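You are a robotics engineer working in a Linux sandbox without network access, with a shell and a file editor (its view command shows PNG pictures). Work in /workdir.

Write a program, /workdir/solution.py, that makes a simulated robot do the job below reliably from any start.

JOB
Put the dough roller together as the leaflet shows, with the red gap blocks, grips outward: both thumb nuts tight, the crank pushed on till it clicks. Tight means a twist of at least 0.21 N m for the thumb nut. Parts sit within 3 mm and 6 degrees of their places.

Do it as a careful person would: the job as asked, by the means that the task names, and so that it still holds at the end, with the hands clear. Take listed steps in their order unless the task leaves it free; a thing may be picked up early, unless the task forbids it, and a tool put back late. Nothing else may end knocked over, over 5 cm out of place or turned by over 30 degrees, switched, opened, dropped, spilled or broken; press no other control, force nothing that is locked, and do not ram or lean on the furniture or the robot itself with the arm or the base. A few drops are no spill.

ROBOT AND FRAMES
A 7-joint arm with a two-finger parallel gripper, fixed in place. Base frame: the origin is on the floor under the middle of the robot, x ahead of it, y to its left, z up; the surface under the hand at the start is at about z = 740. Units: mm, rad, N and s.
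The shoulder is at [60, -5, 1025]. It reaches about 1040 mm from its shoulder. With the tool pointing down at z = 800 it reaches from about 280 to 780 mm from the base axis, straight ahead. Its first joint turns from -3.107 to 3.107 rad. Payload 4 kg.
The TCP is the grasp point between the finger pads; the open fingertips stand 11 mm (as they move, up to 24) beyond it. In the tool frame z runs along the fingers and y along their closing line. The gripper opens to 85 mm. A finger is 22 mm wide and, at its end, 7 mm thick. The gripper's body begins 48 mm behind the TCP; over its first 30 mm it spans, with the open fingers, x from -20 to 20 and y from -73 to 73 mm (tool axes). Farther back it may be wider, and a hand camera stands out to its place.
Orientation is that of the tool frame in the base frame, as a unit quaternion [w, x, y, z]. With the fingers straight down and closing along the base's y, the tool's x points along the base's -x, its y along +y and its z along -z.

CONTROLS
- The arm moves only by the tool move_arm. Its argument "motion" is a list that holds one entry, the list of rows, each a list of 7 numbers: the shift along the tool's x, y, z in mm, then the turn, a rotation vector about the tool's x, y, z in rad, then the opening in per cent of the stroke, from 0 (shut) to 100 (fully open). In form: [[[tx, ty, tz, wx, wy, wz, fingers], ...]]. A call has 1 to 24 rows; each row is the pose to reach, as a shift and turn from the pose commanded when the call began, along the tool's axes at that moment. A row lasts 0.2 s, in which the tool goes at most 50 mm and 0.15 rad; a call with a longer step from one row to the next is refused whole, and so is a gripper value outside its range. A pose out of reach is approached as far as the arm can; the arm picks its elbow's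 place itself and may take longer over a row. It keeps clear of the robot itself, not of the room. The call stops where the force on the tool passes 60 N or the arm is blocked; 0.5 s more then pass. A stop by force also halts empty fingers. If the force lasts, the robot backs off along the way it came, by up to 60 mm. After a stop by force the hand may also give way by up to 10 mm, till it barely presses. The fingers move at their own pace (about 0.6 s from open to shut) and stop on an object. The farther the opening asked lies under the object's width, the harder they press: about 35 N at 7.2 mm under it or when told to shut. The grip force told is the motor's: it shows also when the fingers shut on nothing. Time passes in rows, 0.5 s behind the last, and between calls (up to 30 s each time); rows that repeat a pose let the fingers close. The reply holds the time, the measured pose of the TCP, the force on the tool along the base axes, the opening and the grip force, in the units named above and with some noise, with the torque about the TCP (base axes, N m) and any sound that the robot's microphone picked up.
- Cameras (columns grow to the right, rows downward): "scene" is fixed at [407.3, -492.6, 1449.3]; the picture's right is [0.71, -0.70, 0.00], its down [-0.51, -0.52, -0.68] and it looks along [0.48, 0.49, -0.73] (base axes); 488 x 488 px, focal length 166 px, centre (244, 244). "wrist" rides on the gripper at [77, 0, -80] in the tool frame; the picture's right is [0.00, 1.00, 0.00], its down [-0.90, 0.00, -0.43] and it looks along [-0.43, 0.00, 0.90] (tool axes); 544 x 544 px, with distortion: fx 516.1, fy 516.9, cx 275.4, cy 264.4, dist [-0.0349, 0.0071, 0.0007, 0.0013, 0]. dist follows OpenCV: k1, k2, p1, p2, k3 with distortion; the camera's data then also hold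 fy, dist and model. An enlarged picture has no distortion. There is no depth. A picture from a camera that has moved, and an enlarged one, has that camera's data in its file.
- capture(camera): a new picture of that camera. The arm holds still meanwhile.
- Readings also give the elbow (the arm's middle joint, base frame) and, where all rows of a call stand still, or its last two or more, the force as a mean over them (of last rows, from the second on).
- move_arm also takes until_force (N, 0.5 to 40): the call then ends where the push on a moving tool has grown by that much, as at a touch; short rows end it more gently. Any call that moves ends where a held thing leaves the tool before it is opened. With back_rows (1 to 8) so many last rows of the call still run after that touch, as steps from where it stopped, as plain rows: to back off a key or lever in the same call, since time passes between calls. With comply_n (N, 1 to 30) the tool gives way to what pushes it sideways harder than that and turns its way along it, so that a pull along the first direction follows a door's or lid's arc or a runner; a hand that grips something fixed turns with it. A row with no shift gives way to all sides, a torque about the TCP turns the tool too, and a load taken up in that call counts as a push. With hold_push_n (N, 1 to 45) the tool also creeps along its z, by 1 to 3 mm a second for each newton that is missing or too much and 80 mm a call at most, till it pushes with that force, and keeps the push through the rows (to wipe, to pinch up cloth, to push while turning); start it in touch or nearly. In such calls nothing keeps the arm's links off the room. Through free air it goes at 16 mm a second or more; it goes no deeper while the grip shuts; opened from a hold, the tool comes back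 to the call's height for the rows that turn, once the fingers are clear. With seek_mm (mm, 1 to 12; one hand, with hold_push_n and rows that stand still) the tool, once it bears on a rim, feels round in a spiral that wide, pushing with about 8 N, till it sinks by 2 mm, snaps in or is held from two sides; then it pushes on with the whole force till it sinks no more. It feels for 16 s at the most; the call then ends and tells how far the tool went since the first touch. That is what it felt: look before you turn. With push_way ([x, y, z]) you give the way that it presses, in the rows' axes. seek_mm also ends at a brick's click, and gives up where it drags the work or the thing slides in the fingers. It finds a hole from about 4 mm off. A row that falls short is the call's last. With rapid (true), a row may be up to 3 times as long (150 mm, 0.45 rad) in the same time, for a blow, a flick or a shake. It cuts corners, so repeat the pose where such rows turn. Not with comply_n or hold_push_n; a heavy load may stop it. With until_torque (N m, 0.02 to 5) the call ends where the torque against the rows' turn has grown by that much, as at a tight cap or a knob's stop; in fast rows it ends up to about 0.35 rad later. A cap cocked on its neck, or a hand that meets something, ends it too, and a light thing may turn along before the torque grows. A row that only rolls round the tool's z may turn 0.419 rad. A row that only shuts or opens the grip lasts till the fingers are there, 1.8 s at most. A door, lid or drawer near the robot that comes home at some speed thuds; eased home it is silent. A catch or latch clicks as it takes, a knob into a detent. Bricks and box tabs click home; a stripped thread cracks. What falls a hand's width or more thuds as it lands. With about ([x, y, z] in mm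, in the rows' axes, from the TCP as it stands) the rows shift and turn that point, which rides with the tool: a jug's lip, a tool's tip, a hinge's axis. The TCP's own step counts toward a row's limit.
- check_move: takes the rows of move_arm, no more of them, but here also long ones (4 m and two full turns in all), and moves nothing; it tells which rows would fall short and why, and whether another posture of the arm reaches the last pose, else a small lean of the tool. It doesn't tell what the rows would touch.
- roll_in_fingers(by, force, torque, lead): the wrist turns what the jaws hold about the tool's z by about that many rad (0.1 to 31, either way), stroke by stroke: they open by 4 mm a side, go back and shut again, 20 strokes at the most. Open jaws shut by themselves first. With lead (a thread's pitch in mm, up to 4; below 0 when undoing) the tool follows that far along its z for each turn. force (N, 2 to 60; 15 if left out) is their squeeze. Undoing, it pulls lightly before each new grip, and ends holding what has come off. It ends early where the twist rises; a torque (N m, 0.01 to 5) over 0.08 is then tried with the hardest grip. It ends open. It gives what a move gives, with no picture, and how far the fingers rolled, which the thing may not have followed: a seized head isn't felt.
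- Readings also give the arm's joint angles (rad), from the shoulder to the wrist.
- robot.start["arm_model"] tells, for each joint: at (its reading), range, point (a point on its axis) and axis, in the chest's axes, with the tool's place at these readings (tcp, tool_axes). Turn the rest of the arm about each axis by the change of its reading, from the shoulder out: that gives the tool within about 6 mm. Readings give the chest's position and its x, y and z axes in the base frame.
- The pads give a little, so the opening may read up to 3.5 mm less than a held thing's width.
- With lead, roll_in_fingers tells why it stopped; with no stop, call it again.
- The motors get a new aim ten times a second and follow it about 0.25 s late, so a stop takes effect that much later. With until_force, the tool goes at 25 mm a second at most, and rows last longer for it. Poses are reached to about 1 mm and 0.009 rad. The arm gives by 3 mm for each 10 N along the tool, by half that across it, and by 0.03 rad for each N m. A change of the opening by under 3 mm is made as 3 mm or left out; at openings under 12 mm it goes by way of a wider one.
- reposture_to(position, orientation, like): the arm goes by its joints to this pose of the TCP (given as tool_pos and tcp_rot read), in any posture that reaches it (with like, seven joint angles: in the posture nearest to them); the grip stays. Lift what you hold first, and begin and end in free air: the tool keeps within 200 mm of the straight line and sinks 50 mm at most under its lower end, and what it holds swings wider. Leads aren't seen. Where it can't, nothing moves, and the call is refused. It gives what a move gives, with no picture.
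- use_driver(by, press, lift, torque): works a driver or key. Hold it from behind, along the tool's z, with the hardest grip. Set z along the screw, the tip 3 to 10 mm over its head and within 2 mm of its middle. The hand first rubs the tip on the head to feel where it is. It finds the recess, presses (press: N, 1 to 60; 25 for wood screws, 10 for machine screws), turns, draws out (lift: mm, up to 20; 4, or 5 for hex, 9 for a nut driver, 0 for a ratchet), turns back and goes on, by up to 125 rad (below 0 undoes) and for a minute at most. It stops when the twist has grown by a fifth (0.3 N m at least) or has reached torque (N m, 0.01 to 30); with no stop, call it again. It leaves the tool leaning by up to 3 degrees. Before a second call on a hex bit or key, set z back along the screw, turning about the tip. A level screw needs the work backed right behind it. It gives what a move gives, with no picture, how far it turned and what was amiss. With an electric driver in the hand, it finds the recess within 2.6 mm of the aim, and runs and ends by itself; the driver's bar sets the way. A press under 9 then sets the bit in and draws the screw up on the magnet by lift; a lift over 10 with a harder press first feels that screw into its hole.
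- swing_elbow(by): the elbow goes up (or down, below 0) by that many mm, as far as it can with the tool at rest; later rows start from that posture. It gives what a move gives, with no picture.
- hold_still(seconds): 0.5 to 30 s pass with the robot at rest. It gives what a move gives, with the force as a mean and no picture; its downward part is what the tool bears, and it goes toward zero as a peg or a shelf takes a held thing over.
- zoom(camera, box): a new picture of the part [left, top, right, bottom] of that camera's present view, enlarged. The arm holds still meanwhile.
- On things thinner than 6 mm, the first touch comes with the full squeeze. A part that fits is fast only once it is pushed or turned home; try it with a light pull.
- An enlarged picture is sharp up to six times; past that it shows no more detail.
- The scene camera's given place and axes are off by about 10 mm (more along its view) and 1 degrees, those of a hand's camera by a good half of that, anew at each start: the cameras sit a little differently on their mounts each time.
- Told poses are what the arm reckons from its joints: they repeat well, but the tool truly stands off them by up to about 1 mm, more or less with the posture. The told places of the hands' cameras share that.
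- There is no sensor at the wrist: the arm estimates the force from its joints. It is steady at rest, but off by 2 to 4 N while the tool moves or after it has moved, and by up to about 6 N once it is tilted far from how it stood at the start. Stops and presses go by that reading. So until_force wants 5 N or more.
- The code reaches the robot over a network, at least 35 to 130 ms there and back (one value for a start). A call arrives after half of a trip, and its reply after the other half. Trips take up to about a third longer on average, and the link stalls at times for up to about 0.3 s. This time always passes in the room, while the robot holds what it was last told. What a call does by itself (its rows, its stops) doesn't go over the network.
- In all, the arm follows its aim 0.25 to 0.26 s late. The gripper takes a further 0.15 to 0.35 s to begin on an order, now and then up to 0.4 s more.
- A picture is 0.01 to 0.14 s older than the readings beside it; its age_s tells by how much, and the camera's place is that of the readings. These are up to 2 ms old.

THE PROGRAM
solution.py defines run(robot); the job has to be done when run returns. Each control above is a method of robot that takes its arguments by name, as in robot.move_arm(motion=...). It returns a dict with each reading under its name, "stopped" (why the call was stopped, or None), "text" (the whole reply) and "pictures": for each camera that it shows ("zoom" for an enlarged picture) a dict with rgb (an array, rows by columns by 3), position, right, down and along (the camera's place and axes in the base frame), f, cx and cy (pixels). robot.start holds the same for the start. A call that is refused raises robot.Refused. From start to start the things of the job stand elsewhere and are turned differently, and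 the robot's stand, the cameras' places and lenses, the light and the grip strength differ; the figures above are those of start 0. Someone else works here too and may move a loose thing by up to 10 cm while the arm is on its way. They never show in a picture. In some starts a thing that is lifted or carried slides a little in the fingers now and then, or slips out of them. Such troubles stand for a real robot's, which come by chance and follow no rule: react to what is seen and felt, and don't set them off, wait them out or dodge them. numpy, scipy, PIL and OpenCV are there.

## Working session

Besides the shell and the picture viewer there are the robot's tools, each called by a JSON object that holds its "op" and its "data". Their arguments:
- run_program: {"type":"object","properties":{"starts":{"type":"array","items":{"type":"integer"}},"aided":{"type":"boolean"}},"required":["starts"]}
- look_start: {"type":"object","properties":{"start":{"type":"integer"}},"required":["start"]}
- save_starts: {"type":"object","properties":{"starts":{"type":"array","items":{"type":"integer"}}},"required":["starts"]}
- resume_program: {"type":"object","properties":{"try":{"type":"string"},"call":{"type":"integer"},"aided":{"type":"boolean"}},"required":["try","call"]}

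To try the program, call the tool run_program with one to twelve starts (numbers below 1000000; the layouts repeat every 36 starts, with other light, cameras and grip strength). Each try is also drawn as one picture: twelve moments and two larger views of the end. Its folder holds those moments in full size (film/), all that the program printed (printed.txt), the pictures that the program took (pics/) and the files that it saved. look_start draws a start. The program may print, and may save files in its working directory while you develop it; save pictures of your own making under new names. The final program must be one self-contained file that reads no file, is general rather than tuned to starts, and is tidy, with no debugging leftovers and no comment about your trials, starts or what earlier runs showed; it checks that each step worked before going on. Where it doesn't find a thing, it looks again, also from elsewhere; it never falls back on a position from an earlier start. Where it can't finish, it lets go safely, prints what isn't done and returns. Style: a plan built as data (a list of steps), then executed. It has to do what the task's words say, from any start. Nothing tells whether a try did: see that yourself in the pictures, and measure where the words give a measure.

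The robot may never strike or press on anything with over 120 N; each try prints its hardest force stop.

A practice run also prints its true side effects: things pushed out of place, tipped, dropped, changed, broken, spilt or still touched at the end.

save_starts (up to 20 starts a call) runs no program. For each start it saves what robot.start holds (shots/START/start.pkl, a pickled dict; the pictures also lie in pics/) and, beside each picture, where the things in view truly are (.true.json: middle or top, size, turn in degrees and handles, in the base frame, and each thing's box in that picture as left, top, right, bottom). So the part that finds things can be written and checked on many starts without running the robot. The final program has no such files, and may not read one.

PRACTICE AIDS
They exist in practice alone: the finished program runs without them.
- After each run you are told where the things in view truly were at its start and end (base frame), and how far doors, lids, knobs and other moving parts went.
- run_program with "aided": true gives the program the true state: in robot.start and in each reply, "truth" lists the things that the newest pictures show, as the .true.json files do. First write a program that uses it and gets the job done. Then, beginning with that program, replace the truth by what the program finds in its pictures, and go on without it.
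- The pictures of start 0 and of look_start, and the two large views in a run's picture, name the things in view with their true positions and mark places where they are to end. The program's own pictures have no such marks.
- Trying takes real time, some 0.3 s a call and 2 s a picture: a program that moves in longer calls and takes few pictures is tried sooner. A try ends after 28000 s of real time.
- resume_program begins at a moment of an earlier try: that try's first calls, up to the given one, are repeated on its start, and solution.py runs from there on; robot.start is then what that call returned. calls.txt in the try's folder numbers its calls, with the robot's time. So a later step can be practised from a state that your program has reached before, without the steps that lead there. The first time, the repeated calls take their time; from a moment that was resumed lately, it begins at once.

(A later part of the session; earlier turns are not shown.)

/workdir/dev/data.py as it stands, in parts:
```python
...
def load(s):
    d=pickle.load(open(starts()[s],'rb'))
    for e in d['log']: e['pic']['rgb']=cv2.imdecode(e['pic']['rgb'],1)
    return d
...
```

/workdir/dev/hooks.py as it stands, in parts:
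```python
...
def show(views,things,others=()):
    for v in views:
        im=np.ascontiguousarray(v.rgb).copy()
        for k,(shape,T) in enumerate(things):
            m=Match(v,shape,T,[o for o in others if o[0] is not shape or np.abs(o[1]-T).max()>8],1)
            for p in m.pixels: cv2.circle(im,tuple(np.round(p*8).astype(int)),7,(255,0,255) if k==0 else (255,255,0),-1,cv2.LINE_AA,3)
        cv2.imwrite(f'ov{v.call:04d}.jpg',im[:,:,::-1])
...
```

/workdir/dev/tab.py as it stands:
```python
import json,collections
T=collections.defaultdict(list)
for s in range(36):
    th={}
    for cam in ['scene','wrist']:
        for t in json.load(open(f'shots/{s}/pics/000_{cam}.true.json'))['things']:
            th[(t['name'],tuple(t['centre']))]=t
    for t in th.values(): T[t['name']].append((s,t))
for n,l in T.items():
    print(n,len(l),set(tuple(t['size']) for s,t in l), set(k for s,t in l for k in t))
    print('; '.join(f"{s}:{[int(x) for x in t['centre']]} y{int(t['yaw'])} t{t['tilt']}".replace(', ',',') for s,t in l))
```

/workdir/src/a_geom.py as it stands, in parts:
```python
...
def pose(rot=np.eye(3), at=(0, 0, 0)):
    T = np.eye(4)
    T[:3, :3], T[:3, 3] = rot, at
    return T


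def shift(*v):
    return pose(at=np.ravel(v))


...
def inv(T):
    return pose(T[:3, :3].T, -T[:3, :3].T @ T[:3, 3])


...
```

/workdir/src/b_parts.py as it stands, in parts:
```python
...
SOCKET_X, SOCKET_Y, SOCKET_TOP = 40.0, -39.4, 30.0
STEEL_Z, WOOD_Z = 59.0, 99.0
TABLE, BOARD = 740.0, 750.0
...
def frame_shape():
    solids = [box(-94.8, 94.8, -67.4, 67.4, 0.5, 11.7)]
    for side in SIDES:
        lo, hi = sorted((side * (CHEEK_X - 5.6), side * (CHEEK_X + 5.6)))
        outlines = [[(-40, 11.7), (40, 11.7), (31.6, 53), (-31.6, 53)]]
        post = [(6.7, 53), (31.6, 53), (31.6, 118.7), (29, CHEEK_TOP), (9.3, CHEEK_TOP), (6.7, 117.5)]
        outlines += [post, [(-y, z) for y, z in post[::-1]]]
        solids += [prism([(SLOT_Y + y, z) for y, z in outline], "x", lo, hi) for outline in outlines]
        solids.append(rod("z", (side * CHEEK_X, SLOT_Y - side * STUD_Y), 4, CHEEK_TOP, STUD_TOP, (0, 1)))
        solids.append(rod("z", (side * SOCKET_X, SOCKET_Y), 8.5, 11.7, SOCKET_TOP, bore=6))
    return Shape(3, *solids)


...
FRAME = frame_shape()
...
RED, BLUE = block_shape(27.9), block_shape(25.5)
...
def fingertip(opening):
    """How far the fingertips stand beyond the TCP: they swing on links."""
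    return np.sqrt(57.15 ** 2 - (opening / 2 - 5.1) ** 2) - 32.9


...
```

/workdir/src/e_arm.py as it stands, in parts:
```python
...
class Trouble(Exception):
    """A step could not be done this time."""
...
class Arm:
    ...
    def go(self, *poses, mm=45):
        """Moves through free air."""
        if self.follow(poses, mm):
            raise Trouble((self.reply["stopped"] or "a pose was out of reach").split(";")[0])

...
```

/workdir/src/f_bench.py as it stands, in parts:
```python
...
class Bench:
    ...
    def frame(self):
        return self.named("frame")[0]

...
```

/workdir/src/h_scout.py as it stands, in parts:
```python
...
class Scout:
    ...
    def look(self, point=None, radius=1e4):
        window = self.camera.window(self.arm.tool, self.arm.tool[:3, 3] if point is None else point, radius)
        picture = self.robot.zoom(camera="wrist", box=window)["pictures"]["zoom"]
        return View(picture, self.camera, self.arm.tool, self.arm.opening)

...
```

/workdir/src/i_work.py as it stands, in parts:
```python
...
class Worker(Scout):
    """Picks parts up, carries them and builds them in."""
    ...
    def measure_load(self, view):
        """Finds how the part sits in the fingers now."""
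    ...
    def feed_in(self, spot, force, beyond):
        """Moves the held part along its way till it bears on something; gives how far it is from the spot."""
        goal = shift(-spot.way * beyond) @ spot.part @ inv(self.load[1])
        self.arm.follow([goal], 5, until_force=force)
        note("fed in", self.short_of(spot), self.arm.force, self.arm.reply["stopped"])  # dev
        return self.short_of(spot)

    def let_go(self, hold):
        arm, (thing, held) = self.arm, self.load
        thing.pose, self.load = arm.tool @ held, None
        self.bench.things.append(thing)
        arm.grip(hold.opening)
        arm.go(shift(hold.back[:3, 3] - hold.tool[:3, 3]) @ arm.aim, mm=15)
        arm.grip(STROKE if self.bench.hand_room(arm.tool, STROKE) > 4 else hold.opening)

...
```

```bash
cd /workdir; cat src/i_work.py src/j_plan.py dev/hooks.py dev/build.py dev/data.py
```

```text
# ---------------------------------------------------------------- handling the parts

class Worker(Scout):
    """Picks parts up, carries them and builds them in."""

    def seat_spots(self, step):
        frame = self.bench.frame.pose
        way = frame[:3, :3] @ step.way
        return [Spot(shift(way * early) @ frame @ seat, way, step.mouth - early, early / 2, step.lean)
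                for seat in step.seats for early in step.early]

    def plan_carry(self, thing, step):
        """A grasp, how to take the part with it, where to bring it, and whether that is its seat."""
        bench, arm = self.bench, self.arm
        planner = Planner(bench, thing, [Spot(thing.pose)], self.seat_spots(step))
        for _ in range(60):
            choice = planner.first_carry()
            if choice is None:
                break
            number, site = choice
            grasp, pick, put = planner.grasps[number], planner.holds[0][number], planner.holds[site][number]
            lifted, poised = (shift(hold.spot.way * hold.spot.mouth) @ hold.tool for hold in (pick, put))
            there = self.route(pick.back)
            way = None if there is None else sum(there, []) + [pick.tool, lifted]
            if way is None or not arm.reaches(way):
                planner.holds[0][number] = None
                continue
            routes = bench.routes(lifted, roll_of(lifted), poised, grasp.width, (thing, inv(grasp.tool)))
            if any(arm.reaches(way + sum(legs, []) + [put.tool]) for legs in itertools.islice(routes, 3)):
                note("plan", thing.name, "site", site, "width", grasp.width, "cost", grasp.cost, pick.cost, put.cost, "lean", lean_of(pick.tool), lean_of(put.tool), "roll", roll_of(pick.tool), roll_of(put.tool), "early", put.spot.cost * 2, "open", pick.opening, put.opening, "tries", _)  # dev
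                return grasp, pick, put, site == 1
            planner.holds[site][number] = None
        raise Trouble(f"no way was found to carry the {thing.name}")

    def pick(self, thing, grasp, hold):
        arm, others = self.arm, self.bench.others(thing)
        arm.grip(STROKE)
        if not self.travel(hold.back):
            raise Trouble(f"the hand can't get to the {thing.name}")
        view = self.look(thing.middle, thing.shape.radius + 20)
        T = fit([view], thing.shape, thing.pose, others, (3, 2, 1.2, 0.8, 0.6), near(thing.pose, 1, 1.5))
        score = merit([view], thing.kind, T, others)
        note("before grasp", score, offset(thing.pose, T))  # dev
        show([view], [(thing.shape, T)], others)  # dev
        if score < 0.33:
            raise Trouble(f"the {thing.name} is no longer where it was")
        change, thing.pose = T @ inv(thing.pose), T
        tool, back = change @ hold.tool, change @ hold.back
        arm.asked = hold.opening
        arm.go(back)
        arm.grip(hold.opening)
        if arm.follow([tool], 8, until_force=9):
            arm.go(back)
            raise Trouble(f"the hand met something on its way to the {thing.name}")
        arm.grip(0)
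        note("gripped", arm.opening, arm.reply["finger_force"], arm.force)  # dev
        if not -4.2 < arm.opening - grasp.width < 1.5:
            arm.grip(hold.opening)
            arm.go(back)
            raise Trouble(f"the fingers missed the {thing.name}")
        self.bench.things.remove(thing)
        self.load = thing, inv(grasp.tool)
        arm.go(shift(hold.spot.way * hold.spot.mouth) @ tool, mm=12)
        note("lifted", arm.opening, arm.force)  # dev

    def measure_load(self, view):
        """Finds how the part sits in the fingers now."""
        (thing, held), tool = self.load, self.arm.tool
        pivot = shift(0, 0, fingertip(self.arm.opening) - 8)
        T = tool @ held
        T = fit([view], thing.shape, T, self.bench.others(), (4, 2.5, 1.5, 1, 0.6), near(T, (3, 1, 3), (3, 6, 2), tool))
        score = agreement([view], thing.shape, T, self.bench.others())
        note("in hand", score, offset(held, inv(tool) @ T))  # dev
        if score > 0.25:
            self.load = thing, inv(tool) @ T
        return score > 0.25

    def poise(self, hold, at_frame):
        """Brings the held part just before its spot, set right by a picture; gives the spot as it stands now."""
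        arm, bench = self.arm, self.bench
        spot, before = hold.spot, bench.frame.pose
        if not self.travel(shift(spot.way * spot.mouth) @ spot.part @ inv(self.load[1])):
            raise Trouble(f"the {self.load[0].name} can't be brought to its place")
        view = self.look()
        self.measure_load(view)
        thing, held = self.load
        if at_frame:
            self.measure_frame([view], [(thing.shape, arm.tool @ held)])
            change = bench.frame.pose @ inv(before)
            spot = spot._replace(part=change @ spot.part, way=change[:3, :3] @ spot.way)
        show([view], [(thing.shape, arm.tool @ held), (FRAME, bench.frame.pose)], bench.others(bench.frame) + [(thing.shape, arm.tool @ held)])  # dev
        arm.go(shift(spot.way * spot.mouth) @ spot.part @ inv(held), mm=10)
        return spot

    def short_of(self, spot):
        """How far (mm) the held part still is from the spot, along its way."""
        return ((self.arm.tool @ self.load[1])[:3, 3] - spot.part[:3, 3]) @ spot.way

    def feed_in(self, spot, force, beyond):
        """Moves the held part along its way till it bears on something; gives how far it is from the spot."""
        goal = shift(-spot.way * beyond) @ spot.part @ inv(self.load[1])
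        self.arm.follow([goal], 5, until_force=force)
        note("fed in", self.short_of(spot), self.arm.force, self.arm.reply["stopped"])  # dev
        return self.short_of(spot)

    def let_go(self, hold):
        arm, (thing, held) = self.arm, self.load
        thing.pose, self.load = arm.tool @ held, None
        self.bench.things.append(thing)
        arm.grip(hold.opening)
        arm.go(shift(hold.back[:3, 3] - hold.tool[:3, 3]) @ arm.aim, mm=15)
        arm.grip(STROKE if self.bench.hand_room(arm.tool, STROKE) > 4 else hold.opening)

    def lower(self, spot, hold):
        if self.feed_in(spot, 9, 0 if spot.cost else 2.5) > 2.5:
            raise Trouble(f"the {self.load[0].name} doesn't go home")
        self.let_go(hold)

    def screw_on(self, spot, hold):
        arm = self.arm
        self.feed_in(spot, 6, 0)
        for _ in range(6):
            reply = arm.take(self.robot.roll_in_fingers(by=31, force=20, torque=0.3, lead=1.25))
            note("rolled", self.short_of(spot), reply["text"])  # dev
            if reply["stopped"]:
                break
        self.let_go(hold)

    def push_on(self, spot, hold):
        self.feed_in(spot, 25, 3)
        note("pushed", self.arm.reply["text"])  # dev
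        self.let_go(hold)

    def check(self, thing, step):
        """Looks whether the part sits in its seat."""
        bench = self.bench
        views = self.views_of(thing, 2, 300, 140)
        if not self.measure_frame(views):
            self.follow_frame()
        others = bench.others(thing)
        seat = min((bench.frame.pose @ seat @ twin for seat in step.seats for twin in HANDLING[thing.name].twins),
                   key=lambda T: gap(T, thing.pose)[1])
        T = fit(views, thing.shape, seat, others, prior=near(seat, 6, 10))
        score = agreement(views, thing.shape, T, others)
        note("check", thing.name, score, offset(inv(bench.frame.pose) @ seat, inv(bench.frame.pose) @ T))  # dev
        show(views, [(thing.shape, T), (FRAME, bench.frame.pose)], bench.others(bench.frame))  # dev
        thing.pose, thing.seat = T, inv(bench.frame.pose) @ T

    def free_hand(self):
        arm = self.arm
        if self.load is not None:
            thing, held = self.load
            thing.pose, self.load = arm.tool @ held, None
            self.bench.things.append(thing)
            arm.grip(arm.opening + 15)
            arm.go(arm.aim @ shift(0, 0, -40))
            arm.grip(STROKE)
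            thing.pose = shift(0, 0, 760 - thing.middle[2]) @ thing.pose
            self.find_again(thing)

    def build_in(self, step):
        loose = [thing for thing in self.bench.named(step.part) if thing.seat is None]
        if not loose:
            raise Trouble(f"no {step.part} was found")
        thing = min(loose, key=lambda thing: np.linalg.norm(thing.middle - self.bench.frame.middle))
        for _ in range(4):
            try:
                self.inspect(thing)
                grasp, pick, put, to_seat = self.plan_carry(thing, step)
                self.pick(thing, grasp, pick)
                spot = self.poise(put, to_seat)
                (step.finish if to_seat else Worker.lower)(self, spot, put)
                if to_seat:
                    return self.check(thing, step)
            except Trouble as trouble:
                note("TROUBLE", trouble, self.arm.tool)  # dev
                self.free_hand()
        raise Trouble(f"the {step.part} could not be built in")


# ---------------------------------------------------------------- the plan

# seats: the part's right poses in the frame's axes; it goes in against `way`, from `mouth` mm out, by the skill `finish`;
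# early: how far before the seat it may be let go to slide home; lean: the most that the tool may lean
Step = namedtuple("Step", "title part seats finish mouth way early lean", defaults=(Z, (0,), 80))
ENDS = ((1, "crank side"), (-1, "other side"))
PLAN = [
    Step("steel roller into the slots", "steel roller", [shift(0, SLOT_Y, STEEL_Z)], Worker.lower, 74),
    *(Step(f"red gap block into the slot, {end}", "red block", [shift(side * 81.6, SLOT_Y, 65) @ turn(Z, 90 - 90 * side)],
           Worker.lower, 62, early=(0, 10, 20, 30, 40)) for side, end in ENDS),
    Step("wooden roller into the slots", "wooden roller", [shift(0, SLOT_Y, WOOD_Z)], Worker.lower, 34),
    Step("bridge onto the studs", "bridge", [shift(0, SLOT_Y, CHEEK_TOP)], Worker.lower, 29),
    *(Step(f"thumb nut tight on its stud, {end}", "thumb nut", [shift(side * CHEEK_X, SLOT_Y - side * STUD_Y, 130)],
           Worker.screw_on, 21, lean=1) for side, end in ENDS),
    Step("feed table into its sockets", "feed table", [shift(0, SOCKET_Y, 12)], Worker.lower, 23),
    Step("crank pushed on till it clicks", "crank", [shift(108, SLOT_Y, STEEL_Z) @ twin for twin in spun(X, 30)],
         Worker.push_on, 23, way=X),
]


def run(robot):
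    worker, left = Worker(robot), list(PLAN)
    try:
        if not restore(worker, left):  # dev
            worker.take_stock()
        while left:
            keep(worker, left)  # dev
            worker.build_in(left[0])
            left.pop(0)
    except (Trouble, robot.Refused) as trouble:
        print(f"Stopped: {trouble}. Not done: {'; '.join(step.title for step in left)}.")


# ---- dev hooks
import pickle as _pickle, time as _time, traceback as _tb
_LOG=[]; _IMS=[]; _VIEWS=[]; _N=[0,0.0]
np.set_printoptions(precision=2,suppress=True,linewidth=250)
def _f(a):
    if isinstance(a,np.ndarray) and a.shape==(4,4): return f'<{a[0,3]:.1f} {a[1,3]:.1f} {a[2,3]:.1f} yaw{heading(a[:3,0]):.0f} tilt{angle(a[:3,2],Z):.0f}>'
    if isinstance(a,np.ndarray) and a.shape==(6,): return '['+' '.join(f'{v:.1f}' for v in a[:3])+' | '+' '.join(f'{v:.1f}' for v in np.degrees(a[3:]))+']'
    if isinstance(a,np.ndarray): return '['+' '.join(f'{v:.1f}' for v in a.ravel())+']'
    if isinstance(a,float): return f'{a:.2f}'
    return str(a)
def note(*a):
    _LOG.append(f'{_N[0]:4d} {_N[1]:5.0f}s c{_time.process_time():.0f} '+' '.join(_f(x) for x in a))
def show(views,things,others=()):
    for v in views:
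        im=np.ascontiguousarray(v.rgb).copy()
        for k,(shape,T) in enumerate(things):
            m=Match(v,shape,T,[o for o in others if o[0] is not shape or np.abs(o[1]-T).max()>8],1)
            for p in m.pixels: cv2.circle(im,tuple(np.round(p*8).astype(int)),7,(255,0,255) if k==0 else (255,255,0),-1,cv2.LINE_AA,3)
        cv2.imwrite(f'ov{v.call:04d}.jpg',im[:,:,::-1])
def keep(w,left):
    note('STEP',left[0].title)
    _pickle.dump(dict(left=len(left),top=np.packbits(w.bench.top),mount=w.camera.mount,table=w.camera.table,cam=(w.camera.on_tool,w.camera.f,w.camera.centre,w.camera.size),things=[(t.name,t.pose,t.seat) for t in w.bench.things]),open(f'state{_N[0]:04d}.pkl','wb'))
def restore(w,left):
    if not _STATE: return False
    import base64; s=_pickle.loads(base64.b64decode(_STATE))
    del left[:len(left)-s['left']]
    w.bench.top=np.unpackbits(s['top'])[:GRID[...,0].size].reshape(GRID.shape[:2])>0
    w.camera.mount[:]=s['mount']; w.camera.table[:]=s['table']; w.camera.on_tool,w.camera.f,w.camera.centre,w.camera.size=s['cam']
    for n,T,seat in s['things']:
        t=Thing(KINDS[n],T); t.seat=seat; w.bench.things.append(t)
    w.arm.asked=w.arm.opening
    return True
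_look=Scout.look
def _look2(self,*a,**k):
    v=_look(self,*a,**k); v.call=_N[0]
    return v
Scout.look=_look2
_vinit=View.__init__
def _vinit2(self,picture,camera,tool,opening):
    _vinit(self,picture,camera,tool,opening)
    _VIEWS.append(dict(call=_N[0],pic={**picture,'rgb':cv2.imencode('.png',np.ascontiguousarray(picture['rgb']))[1]},tool=tool,opening=opening))
View.__init__=_vinit2
class _Spy:
    def __init__(s,r):
        s._r=r; s.start=r.start; s.Refused=r.Refused; s.calls=[]
        if _STATE:
            s.start=dict(r.start); s.start.setdefault('pictures',{})
            if 'tool_pos' not in s.start: s.start=r.hold_still(seconds=0.5)
            s.start={**s.start,'pictures':{'wrist':dict(right=X,down=Y,along=Z,position=X,f=1,cx=1,cy=1,rgb=[0])}}
    def __getattr__(s,n):
        f=getattr(s._r,n)
        def g(**k):
            try: r=f(**k)
            except s.Refused as e:
                note('REFUSED',n,e); raise
            _N[0]+=1; _N[1]=r.get('time_s',_N[1])
            s.calls.append(f"{_N[0]} {n} { {a:b for a,b in k.items() if a!='motion'} } {r['text'] if n!='zoom' else ''}".replace('\n',' | '))
            if n!='check_move' and 'sound' in r['text'].lower(): note('SOUND',[l for l in r['text'].split('\n') if 'sound' in l.lower()])
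            return r
        return g
_run=run
def run(robot):
    spy=_Spy(robot)
    try: _run(spy)
    except Exception:
        note('CRASH',_tb.format_exc()); print(_tb.format_exc()[-600:])
    finally:
        open('log.txt','w').write('\n'.join(_LOG)+'\n'); open('replies.txt','w').write('\n'.join(spy.calls)+'\n'); _pickle.dump(_VIEWS,open('views.pkl','wb'))
import sys,glob,base64,re
# build.py final | dev [state.pkl] [extra.py]
text=''.join(open(f).read() for f in sorted(glob.glob('/workdir/src/*.py')))
if sys.argv[1]=='final':
    out=[]; lines=text.split('\n'); dedent=False
    for l in lines:
        if l.endswith('# dev'):
            dedent=l.strip().startswith('if not restore'); continue
        out.append(l[4:] if dedent else l); dedent=False
    text='\n'.join(out)
else:
    st=[a for a in sys.argv[2:] if a.endswith('.pkl')]
    text+=''.join(open(a).read() for a in sys.argv[2:] if a.endswith('.py'))
    text+=f"\n_STATE={base64.b64encode(open(st[0],'rb').read()) if st else None!r}\n"+open('/workdir/dev/hooks.py').read()
open('/workdir/solution.py','w').write(text); compile(text,'solution.py','exec'); print(len(text.split('\n')),'lines')
import pickle,glob,sys,os
os.environ['OMP_NUM_THREADS']='1'
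import numpy as np, cv2
def starts():
    out={}
    for f in sorted(glob.glob('/workdir/runs/01[1-3]_start*/data.pkl')): out[int(f.split('start')[1].split('/')[0])]=f
    return out
def load(s):
    d=pickle.load(open(starts()[s],'rb'))
    for e in d['log']: e['pic']['rgb']=cv2.imdecode(e['pic']['rgb'],1)
    return d
def save(name,ims,cols,size=None):
    ims=[cv2.resize(i,(size,size),interpolation=cv2.INTER_AREA) if size else i for i in ims]
    ims=[np.dstack([i]*3) if i.ndim==2 else i for i in ims]
    while len(ims)%cols: ims.append(np.zeros_like(ims[0]))
    cv2.imwrite(name,np.vstack([np.hstack(ims[i:i+cols]) for i in range(0,len(ims),cols)])[:,:,::-1])
def src(*names):
    g={}
    for n in names or sorted(os.path.basename(f) for f in glob.glob('/workdir/src/*.py')):
        f=glob.glob(f'/workdir/src/{n}*')[0]; exec(compile(open(f).read(),f,'exec'),g)
    return g
def draw(G,view,things,scale=1,others=(),own=False,im=None):
    im=cv2.resize(np.ascontiguousarray(view.rgb),None,fx=scale,fy=scale,interpolation=cv2.INTER_CUBIC) if im is None else im
    for shape,T in things:
        m=G['Match'](view,shape,T,others,1,own)
        for p,b in zip(m.pixels,m.bounding):
            p=(p+0.5)*scale-0.5
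            cv2.circle(im,tuple(np.round(p*8).astype(int)),8,(255,0,255) if b else (0,255,255),-1,cv2.LINE_AA,3)
    return im
def run_views(G,run):
    d=glob.glob(f'/workdir/runs/{run}*')[0]; L=pickle.load(open(d+'/views.pkl','rb'))
    for e in L: e['pic']['rgb']=cv2.imdecode(e['pic']['rgb'],1)
    cam=G['Camera'](L[0]['pic'],L[0]['tool']); st=sorted(glob.glob(d+'/state*.pkl'))
    if st:
        s=pickle.load(open(st[0],'rb')); cam.mount[:]=s['mount']; cam.table[:]=s['table']; cam.on_tool,cam.f,cam.centre,cam.size=s['cam']
    return {e['call']:G['View'](e['pic'],cam,e['tool'],e['opening']) for e in L},cam,[pickle.load(open(f,'rb')) for f in st]
```

```bash
cd /workdir; ls runs/017_start10 runs/017_start10/film; grep -v stock runs/017_start10/log.txt | cut -c1-220; grep -v stock runs/017_start3/log.txt | cut -c1-220
```

```text
runs/017_start10:
calls.txt
film
film.png
log.txt
ov0035.jpg
ov0038.jpg
ov0045.jpg
ov0055.jpg
ov0063.jpg
ov0066.jpg
ov0069.jpg
ov0072.jpg
ov0079.jpg
ov0090.jpg
ov0098.jpg
ov0101.jpg
ov0104.jpg
ov0107.jpg
ov0115.jpg
ov0125.jpg
pics
printed.txt
replies.txt
solution.py
state0032.pkl
state0066.pkl
state0101.pkl
views.pkl

runs/017_start10/film:
00_0s.png
01_11s.png
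02_26s.png
03_39s.png
04_81s.png
05_93s.png
06_116s.png
07_132s.png
08_148s.png
09_165s.png
10_186s.png
11_199s.png
  32    44s c10 calibrated [-0.3 3.9 1.0 | 0.3 -0.3 -0.9] 0.68
  32    44s c67 STEP steel roller into the slots
  38    81s c68 inspect steel roller 0.66 <711.8 -283.8 767.9 yaw86 tilt0>
  41    81s c69 plan steel roller site 1 width 36 cost 0 3.13 4.35 lean 10.00 10.01 roll -68.51 0.50 early 0.00 open 54 54 tries 0
  45    88s c69 before grasp 0.76 [0.7 0.5 0.3 | -0.1 0.0 -0.1]
  49    95s c69 gripped 35.60 37.10 [0.6 -0.9 1.5]
  50    96s c69 lifted 35.60 [-0.4 -0.9 -5.3]
  55   102s c69 in hand 0.86 [-1.1 -0.2 -0.0 | 0.0 -0.0 -0.1]
  55   102s c69 frame 0.48 [-0.1 0.6 0.0 | -0.0 0.0 0.0]
  57   107s c69 fed in 1.69 [-1.0 -0.3 -2.1] stopped in row 16: the force on the tool changed by as much as was asked; the commanded pose now lies on the row's line, as far along as the tool got
  66   116s c70 frame 0.64 [0.5 -0.6 0.2 | -0.1 0.1 -0.1]
  66   116s c70 check steel roller 0.78 [0.2 0.2 1.2 | -0.0 -0.2 0.3]
  66   116s c70 STEP red gap block into the slot, crank side
  72   123s c72 inspect red block 0.79 <599.9 251.1 750.9 yaw-25 tilt0>
  75   123s c74 plan red block site 1 width 14 cost 0.00 4.54 4.12 lean 10.01 9.87 roll 135.63 8.63 early 0.00 open 32 32 tries 0
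  79   132s c74 before grasp 0.81 [0.2 -1.1 0.1 | 1.0 0.0 0.1]
  83   139s c74 gripped 14.40 37.10 [-0.3 0.3 1.3]
  84   140s c74 lifted 14.40 [-0.3 -2.5 -1.0]
  90   148s c74 in hand 0.85 [0.8 -0.1 0.7 | 0.1 -0.8 0.3]
  90   148s c74 frame 0.75 [-0.3 0.8 0.0 | -0.0 -0.0 -0.2]
  92   152s c74 fed in 1.53 [1.1 -1.6 0.4] stopped in row 13: the force on the tool changed by as much as was asked; the commanded pose now lies on the row's line, as far along as the tool got
 101   163s c75 frame 0.66 [-0.3 -0.4 -0.1 | 0.0 -0.0 0.2]
 101   163s c75 check red block 0.67 [-0.2 0.2 1.3 | 0.7 -0.4 0.5]
 101   163s c75 STEP red gap block into the slot, other side
 107   169s c76 inspect red block 0.86 <657.7 256.0 750.3 yaw-90 tilt0>
 110   169s c78 plan red block site 1 width 14 cost 0.00 3.10 5.72 lean 9.49 10.12 roll -106.72 4.73 early 0.00 open 32 32 tries 0
 115   179s c78 before grasp 0.83 [1.1 0.2 0.2 | -0.1 0.8 -0.0]
 119   186s c78 gripped 14.40 36.90 [0.9 -0.6 0.8]
 120   187s c78 lifted 14.40 [-0.9 -1.3 -1.0]
 125   194s c78 in hand 0.41 [-1.2 0.1 -1.2 | 0.5 0.6 -0.1]
 125   194s c78 frame 0.65 [-1.5 -0.6 -0.1 | 0.0 0.0 0.2]
 127   196s c78 fed in 59.09 [0.3 -0.3 -1.4] stopped in row 4: the force on the tool changed by as much as was asked; the commanded pose now lies on the row's line, as far along as the tool got
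 127   196s c78 TROUBLE the red block doesn't go home <710.6 27.8 899.4 yaw8 tilt170>
  32    44s c10 calibrated [4.6 0.2 -2.3 | -0.2 0.4 0.7] 0.65
  32    44s c37 STEP steel roller into the slots
  38    78s c38 inspect steel roller 0.53 <710.1 -239.5 767.5 yaw88 tilt0>
  41    78s c39 plan steel roller site 1 width 36 cost 0 2.06 4.35 lean 0.10 10.00 roll -71.74 -14.12 early 0.00 open 54 54 tries 0
  45    83s c39 before grasp 0.47 [-0.3 0.1 0.1 | 0.3 -0.0 0.4]
  49    89s c39 gripped 35.60 34.80 [2.0 2.0 0.6]
  50    90s c39 lifted 35.60 [-0.1 -0.1 -6.4]
  55    96s c39 in hand 0.85 [1.0 0.2 -0.8 | 0.0 0.1 0.5]
  55    96s c39 frame 0.50 [0.2 -0.7 0.2 | 0.0 -0.0 -0.1]
  57   101s c39 fed in 0.97 [-0.4 0.4 2.0] None
  66   110s c40 frame 0.65 [0.1 0.6 0.1 | 0.0 -0.0 0.1]
  66   110s c40 check steel roller 0.78 [-0.8 -0.3 1.3 | -0.0 0.5 0.1]
  66   110s c40 STEP red gap block into the slot, crank side
  72   115s c42 inspect red block 0.75 <666.0 237.2 750.9 yaw128 tilt0>
  75   115s c44 plan red block site 1 width 14 cost 0.00 3.24 3.25 lean 19.88 20.03 roll -84.96 -13.60 early 0.00 open 32 32 tries 0
  79   124s c44 before grasp 0.89 [-0.5 0.1 -0.0 | -0.0 -0.6 -0.1]
  83   130s c44 gripped 14.00 34.70 [1.0 -0.4 -1.1]
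  84   131s c44 lifted 14.00 [-0.3 0.8 -1.0]
  89   136s c44 in hand 0.85 [0.0 0.1 0.3 | 0.4 -1.0 -0.0]
  89   136s c44 frame 0.72 [0.1 -0.8 -0.2 | 0.0 -0.0 0.1]
  91   140s c45 fed in 1.74 [-0.6 -0.5 7.0] None
 100   151s c45 frame 0.63 [0.2 0.6 -0.3 | -0.1 0.0 -0.1]
 100   151s c45 check red block 0.73 [-0.9 -0.5 1.4 | -0.5 1.4 -0.3]
 100   151s c45 STEP red gap block into the slot, other side
 106   156s c47 inspect red block 0.79 <597.7 244.9 750.0 yaw146 tilt1>
 109   156s c49 plan red block site 1 width 32 cost 3 2.29 10.32 lean 10.77 10.02 roll 34.74 -102.36 early 10.00 open 50 50 tries 0
 113   162s c49 before grasp 0.78 [0.2 -0.3 0.1 | 0.3 0.2 -0.1]
 117   169s c49 gripped 32.40 33.90 [-0.8 0.6 -0.1]
 118   170s c49 lifted 32.40 [0.1 0.3 -1.4]
 124   178s c49 in hand 0.65 [-1.2 0.5 -0.9 | 0.9 0.9 0.4]
 124   178s c49 frame 0.69 [-0.6 1.6 0.0 | 0.0 -0.0 -0.1]
 126   182s c49 fed in 7.33 [-0.4 -2.1 -0.7] stopped in row 11: the force on the tool changed by as much as was asked; the commanded pose now lies on the row's line, as far along as the tool got
 126   182s c49 TROUBLE the red block doesn't go home <698.4 50.4 853.6 yaw-93 tilt171>
 135   191s c53 find again red block 0.28 <691.0 19.8 762.6 yaw165 tilt86>
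 153   208s c65 find again red block 0.19 <708.3 75.2 760.3 yaw4 tilt93>
 171   230s c68 find again red block 0.12 <730.8 58.4 778.5 yaw178 tilt173>
```

View /workdir/runs/017_start10/ov0125.jpg

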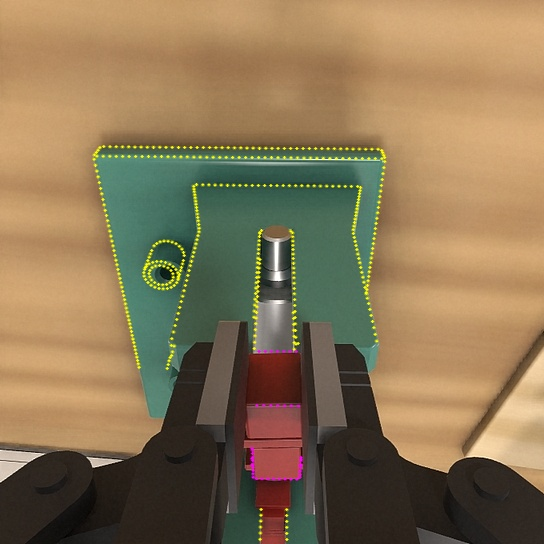

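```bash
cd /workdir; python - <<'E'
import re
def sub(f,a,b,n=1):
    s=open(f).read(); assert a in s,(f,a); open(f,'w').write(s.replace(a,b) if n==0 else s.replace(a,b,n))
sub('src/b_parts.py','STEEL_Z, WOOD_Z = 59.0, 99.0','STEEL_Z, BLOCK_Z, WOOD_Z = 60.0, 66.1, 100.0')
sub('src/b_parts.py','(31.6, 53), (-31.6, 53)','(31.6, 54), (-31.6, 54)')
sub('src/b_parts.py','[(6.7, 53), (31.6, 53),','[(6.7, 54), (31.6, 54),')
sub('src/j_plan.py','SLOT_Y, 65)','SLOT_Y, BLOCK_Z)')
sub('src/j_plan.py','Worker.lower, 62,','Worker.lower, 61,')
sub('src/i_work.py','''        if self.feed_in(spot, 9, 0 if spot.cost else 2.5) > 2.5:
            raise Trouble(f"the {self.load[0].name} doesn't go home")
        self.let_go(hold)
''','''        for dx, dy in NUDGES:
            nudge = shift(self.bench.frame.pose[:3, :2] @ (dx, dy))
            self.arm.go(shift(spot.way * spot.mouth) @ nudge @ spot.part @ inv(self.load[1]), mm=10)
            short = self.feed_in(spot._replace(part=nudge @ spot.part), 9, 0 if spot.cost else 2.5)
            if short < (spot.mouth - 20 if self.load[0].shape is RED else 2.5):
                return self.let_go(hold)
            self.arm.go(shift(spot.way * (spot.mouth - short)) @ self.arm.aim, mm=10)
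            view = self.look()
            self.measure_load(view)
            show([view], [(self.load[0].shape, self.arm.tool @ self.load[1]), (FRAME, self.bench.frame.pose)])  # dev
        raise Trouble(f"the {self.load[0].name} doesn't go home")
''')
sub('src/i_work.py','class Worker(Scout):','NUDGES = [(0, 0), (1.3, 0), (-1.3, 0), (0, 1.3), (0, -1.3), (2.6, 0), (-2.6, 0)]\n\n\nclass Worker(Scout):')
sub('src/i_work.py','        pivot = shift(0, 0, fingertip(self.arm.opening) - 8)\n','')
E
python dev/tab.py 2>/dev/null | head -40 | cut -c1-200; python dev/build.py dev
```

```text
dough roller frame 36 {(190.0, 135.0, 146.0)} {'size', 'box', 'yaw', 'centre', 'foot_top_z', 'name', 'tilt'}
0:[535,-82,813] y77 t0; 1:[649,-39,813] y86 t0; 2:[538,-65,813] y-64 t0; 3:[617,70,813] y177 t0; 4:[528,7,813] y-122 t0; 5:[613,-135,813] y76 t0; 6:[612,-80,813] y-93 t0; 7:[602,-52,813] y178 t0; 8:[6
steel roller 36 {(36.0, 36.0, 186.0)} {'size', 'box', 'yaw', 'centre', 'foot_top_z', 'name', 'tilt'}
0:[664,-340,768] y0 t90; 1:[664,-294,768] y3 t90; 2:[664,-387,768] y0 t90; 3:[710,-230,768] y-2 t90; 4:[664,-240,768] y0 t90; 5:[714,-390,768] y0 t90; 6:[713,-352,768] y2 t90; 7:[711,-340,768] y-4 t90
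wooden roller 36 {(36.0, 36.0, 166.0)} {'size', 'box', 'yaw', 'centre', 'foot_top_z', 'name', 'tilt'}
0:[589,-350,768] y0 t90; 1:[590,-308,768] y4 t90; 2:[589,-398,768] y0 t90; 3:[635,-238,768] y-2 t90; 4:[589,-250,768] y0 t90; 5:[639,-400,768] y0 t90; 6:[639,-365,768] y2 t90; 7:[635,-345,768] y-4 t90
feed table 36 {(116.0, 54.0, 78.0)} {'size', 'box', 'yaw', 'centre', 'foot_top_z', 'name', 'tilt'}
0:[437,-354,770] y-38 t68; 1:[545,-407,768] y-53 t67; 2:[470,-425,789] y-170 t0; 3:[485,-284,789] y76 t0; 4:[476,-309,789] y-15 t0; 5:[506,-345,789] y-106 t0; 6:[560,-301,789] y-107 t0; 7:[485,-368,77
red gap block 66 {(32.0, 20.0, 28.0)} {'size', 'box', 'yaw', 'centre', 'foot_top_z', 'name', 'tilt'}
0:[454,133,764] y53 t0; 0:[555,111,750] y170 t90; 1:[548,403,764] y-164 t0; 2:[489,243,764] y-111 t0; 2:[573,256,764] y79 t0; 3:[597,244,764] y146 t0; 3:[666,237,764] y128 t0; 4:[542,244,764] y63 t0; 
top bridge 35 {(174.0, 64.0, 30.0)} {'size', 'box', 'yaw', 'centre', 'foot_top_z', 'name', 'tilt'}
0:[452,262,765] y-83 t0; 1:[427,382,760] y-74 t4; 2:[404,223,755] y88 t29; 3:[500,380,760] y-80 t4; 4:[472,330,765] y90 t0; 5:[472,228,760] y-145 t4; 6:[523,250,765] y87 t0; 7:[513,236,765] y89 t0; 8:
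thumb nut 59 {(30.0, 30.0, 15.0)} {'size', 'box', 'yaw', 'centre', 'foot_top_z', 'name', 'tilt'}
0:[687,147,757] y-149 t0; 0:[628,68,747] y101 t0; 3:[716,181,747] y24 t0; 3:[796,239,747] y-38 t0; 4:[734,184,747] y-34 t0; 4:[680,294,757] y-43 t0; 5:[736,192,757] y-97 t0; 5:[701,28,747] y122 t0; 6:
roller crank 36 {(59.0, 22.0, 67.0)} {'size', 'box', 'yaw', 'centre', 'foot_top_z', 'name', 'tilt'}
0:[554,247,761] y-178 t90; 1:[552,306,761] y-177 t90; 2:[555,183,761] y180 t90; 3:[605,333,761] y180 t90; 4:[554,333,761] y180 t90; 5:[605,183,761] y180 t90; 6:[606,250,761] y177 t90; 7:[596,239,761] 
crank board 16 {(230.0, 280.0, 10.0)} {'size', 'box', 'yaw', 'centre', 'foot_top_z', 'name', 'tilt'}
0:[570,244,745] y92 t0; 2:[570,180,745] y90 t0; 3:[620,330,745] y90 t0; 5:[620,180,745] y90 t0; 6:[621,245,745] y87 t0; 10:[613,347,745] y90 t0; 15:[670,230,745] y90 t0; 18:[570,330,745] y90 t0; 20:[5
dough roller leaflet 31 {(420.0, 193.0, 265.0)} {'size', 'box', 'yaw', 'centre', 'foot_top_z', 'name', 'tilt'}
0:[305,-63,873] y92 t0; 1:[302,-9,873] y92 t0; 3:[352,12,873] y89 t0; 4:[305,40,873] y90 t0; 5:[355,-110,873] y90 t0; 6:[355,-69,873] y92 t0; 7:[355,-60,873] y90 t0; 8:[355,-60,873] y90 t0; 10:[347,5,
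blue gap block 28 {(32.0, 20.0, 26.0)} {'size', 'box', 'yaw', 'centre', 'foot_top_z', 'name', 'tilt'}
0:[614,277,763] y-88 t0; 0:[612,334,763] y92 t0; 2:[615,269,763] y90 t0; 2:[615,211,763] y-90 t0; 3:[665,361,763] y-90 t0; 3:[665,419,763] y90 t0; 5:[665,211,763] y-90 t0; 5:[665,269,763] y90 t0; 6:[6
roller board 17 {(230.0, 280.0, 30.0)} {'size', 'box', 'yaw', 'centre', 'foot_top_z', 'name', 'tilt'}
1:[570,-300,755] y93 t0; 4:[570,-240,755] y90 t0; 7:[617,-333,755] y86 t0; 8:[620,-340,755] y90 t0; 10:[619,-266,755] y86 t0; 11:[567,-338,755] y89 t0; 12:[621,-393,755] y88 t0; 14:[565,-346,755] y89 
1690 lines
```

{"op": "run_program", "data": {"starts": [3,10,11,13]}}

```text
start 3: the program ran to its end; ended at 167 s after 115 calls; force stops 0; side effects: none; picture: runs/018_start3/film.png
truly, at the start (base frame, mm): dough roller frame middle [617.0, 70.0, 813.0], turned 177.0 degrees; steel roller middle [710.0, -230.0, 768.0], turned -2.0 degrees; wooden roller middle [635.0, -238.0, 768.0], turned -2.0 degrees; feed table middle [485.0, -284.0, 789.0], turned 76.0 degrees; red gap block middle [597.0, 244.0, 764.0], turned 146.0 degrees; red gap block middle [666.0, 237.0, 764.0], turned 128.0 degrees; top bridge middle [500.0, 380.0, 760.0], turned -80.0 degrees; thumb nut middle [716.0, 181.0, 747.0], turned 24.0 degrees; thumb nut middle [796.0, 239.0, 747.0], turned -38.0 degrees; roller crank middle [605.0, 333.0, 761.0], turned 180.0 degrees; dough roller leaflet middle [352.0, 12.0, 873.0], turned 89.0 degrees; crank board middle [620.0, 330.0, 745.0], turned 90.0 degrees; blue gap block middle [665.0, 361.0, 763.0], turned -90.0 degrees; blue gap block middle [665.0, 419.0, 763.0], turned 90.0 degrees
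truly, at the end (base frame, mm): dough roller frame middle [617.0, 70.0, 813.0], turned 177.0 degrees; steel roller middle [606.0, 53.0, 800.0], turned -93.0 degrees; wooden roller middle [635.0, -238.0, 768.0], turned -2.0 degrees; feed table middle [485.0, -284.0, 789.0], turned 76.0 degrees; red gap block middle [597.0, 244.0, 764.0], turned 146.0 degrees; red gap block middle [504.0, 140.0, 750.0], turned -32.0 degrees; top bridge middle [500.0, 380.0, 760.0], turned -80.0 degrees; roller crank middle [605.0, 333.0, 761.0], turned 180.0 degrees; dough roller leaflet middle [352.0, 12.0, 873.0], turned 89.0 degrees; crank board middle [620.0, 330.0, 745.0], turned 90.0 degrees; roller board middle [616.0, -227.0, 755.0], turned 88.0 degrees
Stopped: the red block could not be built in. Not done: red gap block into the slot, crank side; red gap block into the slot, other side; wooden roller into the slots; bridge onto the studs; thumb nut tight on its stud, crank side; thumb nut tight on its stud, other side; feed table into its sockets; crank pushed on till it clicks.

start 10: the program ran to its end; ended at 912 s after 460 calls; force stops 0; side effects: none; picture: runs/018_start10/film.png
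truly, at the start (base frame, mm): dough roller frame middle [608.0, 31.0, 813.0], turned -173.0 degrees; steel roller middle [713.0, -273.0, 768.0], turned -4.0 degrees; wooden roller middle [637.0, -278.0, 768.0], turned -4.0 degrees; feed table middle [556.0, -220.0, 789.0], turned 81.0 degrees; red gap block middle [658.0, 257.0, 764.0], turned -90.0 degrees; red gap block middle [600.0, 251.0, 764.0], turned -25.0 degrees; top bridge middle [507.0, 335.0, 765.0], turned 90.0 degrees; thumb nut middle [762.0, 192.0, 747.0], turned 175.0 degrees; thumb nut middle [710.0, 183.0, 747.0], turned 39.0 degrees; roller crank middle [598.0, 350.0, 761.0], turned 180.0 degrees; dough roller leaflet middle [347.0, 5.0, 873.0], turned 90.0 degrees; crank board middle [613.0, 347.0, 745.0], turned 90.0 degrees; roller board middle [619.0, -266.0, 755.0], turned 86.0 degrees
truly, at the end (base frame, mm): dough roller frame middle [608.0, 31.0, 813.0], turned -173.0 degrees; steel roller middle [601.0, 13.0, 800.0], turned -82.0 degrees; wooden roller middle [611.0, 14.0, 840.0], turned 97.0 degrees; feed table middle [603.0, 66.0, 793.0], turned 7.0 degrees; top bridge middle [609.0, 14.0, 861.0], turned 7.0 degrees; thumb nut middle [687.0, 4.0, 877.0], turned 137.0 degrees; thumb nut middle [533.0, 24.0, 877.0], turned -37.0 degrees; roller crank middle [495.0, -20.0, 800.0], turned -82.0 degrees; dough roller leaflet middle [347.0, 5.0, 873.0], turned 90.0 degrees; roller board middle [619.0, -266.0, 755.0], turned 86.0 degrees

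start 11: the program ran to its end; ended at 950 s after 484 calls; force stops 0; side effects: none; picture: runs/018_start11/film.png
truly, at the start (base frame, mm): dough roller frame middle [610.0, -66.0, 813.0], turned 166.0 degrees; steel roller middle [661.0, -340.0, 768.0], turned -1.0 degrees; wooden roller middle [586.0, -349.0, 768.0], turned -1.0 degrees; feed table middle [468.0, -360.0, 789.0], turned -105.0 degrees; red gap block middle [592.0, 111.0, 764.0], turned 161.0 degrees; red gap block middle [511.0, 140.0, 764.0], turned -90.0 degrees; top bridge middle [426.0, 286.0, 760.0], turned 118.0 degrees; thumb nut middle [728.0, 88.0, 747.0], turned -167.0 degrees; roller crank middle [544.0, 228.0, 761.0], turned 180.0 degrees; dough roller leaflet middle [305.0, -60.0, 873.0], turned 90.0 degrees; roller board middle [567.0, -338.0, 755.0], turned 89.0 degrees
truly, at the end (base frame, mm): dough roller frame middle [610.0, -66.0, 813.0], turned 166.0 degrees; steel roller middle [597.0, -80.0, 800.0], turned 76.0 degrees; wooden roller middle [606.0, -83.0, 840.0], turned 76.0 degrees; feed table middle [618.0, -31.0, 793.0], turned -14.0 degrees; red gap block middle [527.0, -63.0, 820.0], turned 166.0 degrees; top bridge middle [605.0, -82.0, 861.0], turned -14.0 degrees; thumb nut middle [538.0, -45.0, 877.0], turned 170.0 degrees; thumb nut middle [674.0, -120.0, 877.0], turned -81.0 degrees; roller crank middle [490.0, -54.0, 781.0], turned 75.0 degrees; dough roller leaflet middle [305.0, -60.0, 873.0], turned 90.0 degrees; crank board middle [559.0, 224.0, 745.0], turned 90.0 degrees; roller board middle [567.0, -338.0, 755.0], turned 89.0 degrees

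start 13: the program ran to its end; ended at 404 s after 294 calls; force stops 0; side effects: none; picture: runs/018_start13/film.png
truly, at the start (base frame, mm): dough roller frame middle [562.0, 182.0, 813.0], turned -63.0 degrees; steel roller middle [538.0, 469.0, 768.0], turned -180.0 degrees; wooden roller middle [613.0, 479.0, 768.0], turned -180.0 degrees; feed table middle [717.0, 441.0, 789.0], turned -93.0 degrees; red gap block middle [611.0, 1.0, 764.0], turned -96.0 degrees; red gap block middle [768.0, 3.0, 764.0], turned 110.0 degrees; top bridge middle [750.0, -149.0, 760.0], turned 93.0 degrees; thumb nut middle [546.0, 27.0, 757.0], turned -19.0 degrees; thumb nut middle [453.0, -4.0, 747.0], turned 73.0 degrees; roller crank middle [646.0, -83.0, 761.0], turned 0.0 degrees
truly, at the end (base frame, mm): dough roller frame middle [562.0, 182.0, 813.0], turned -63.0 degrees; wooden roller middle [577.0, 190.0, 840.0], turned 27.0 degrees; feed table middle [717.0, 441.0, 789.0], turned -93.0 degrees; red gap block middle [540.0, 263.0, 820.0], turned 117.0 degrees; top bridge middle [578.0, 189.0, 861.0], turned 117.0 degrees; thumb nut middle [546.0, 27.0, 757.0], turned -19.0 degrees; thumb nut middle [453.0, -4.0, 747.0], turned 73.0 degrees; roller crank middle [646.0, -83.0, 761.0], turned 0.0 degrees
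Stopped: the bridge was not found. Not done: bridge onto the studs; thumb nut tight on its stud, crank side; thumb nut tight on its stud, other side; feed table into its sockets; crank pushed on till it clicks.
```

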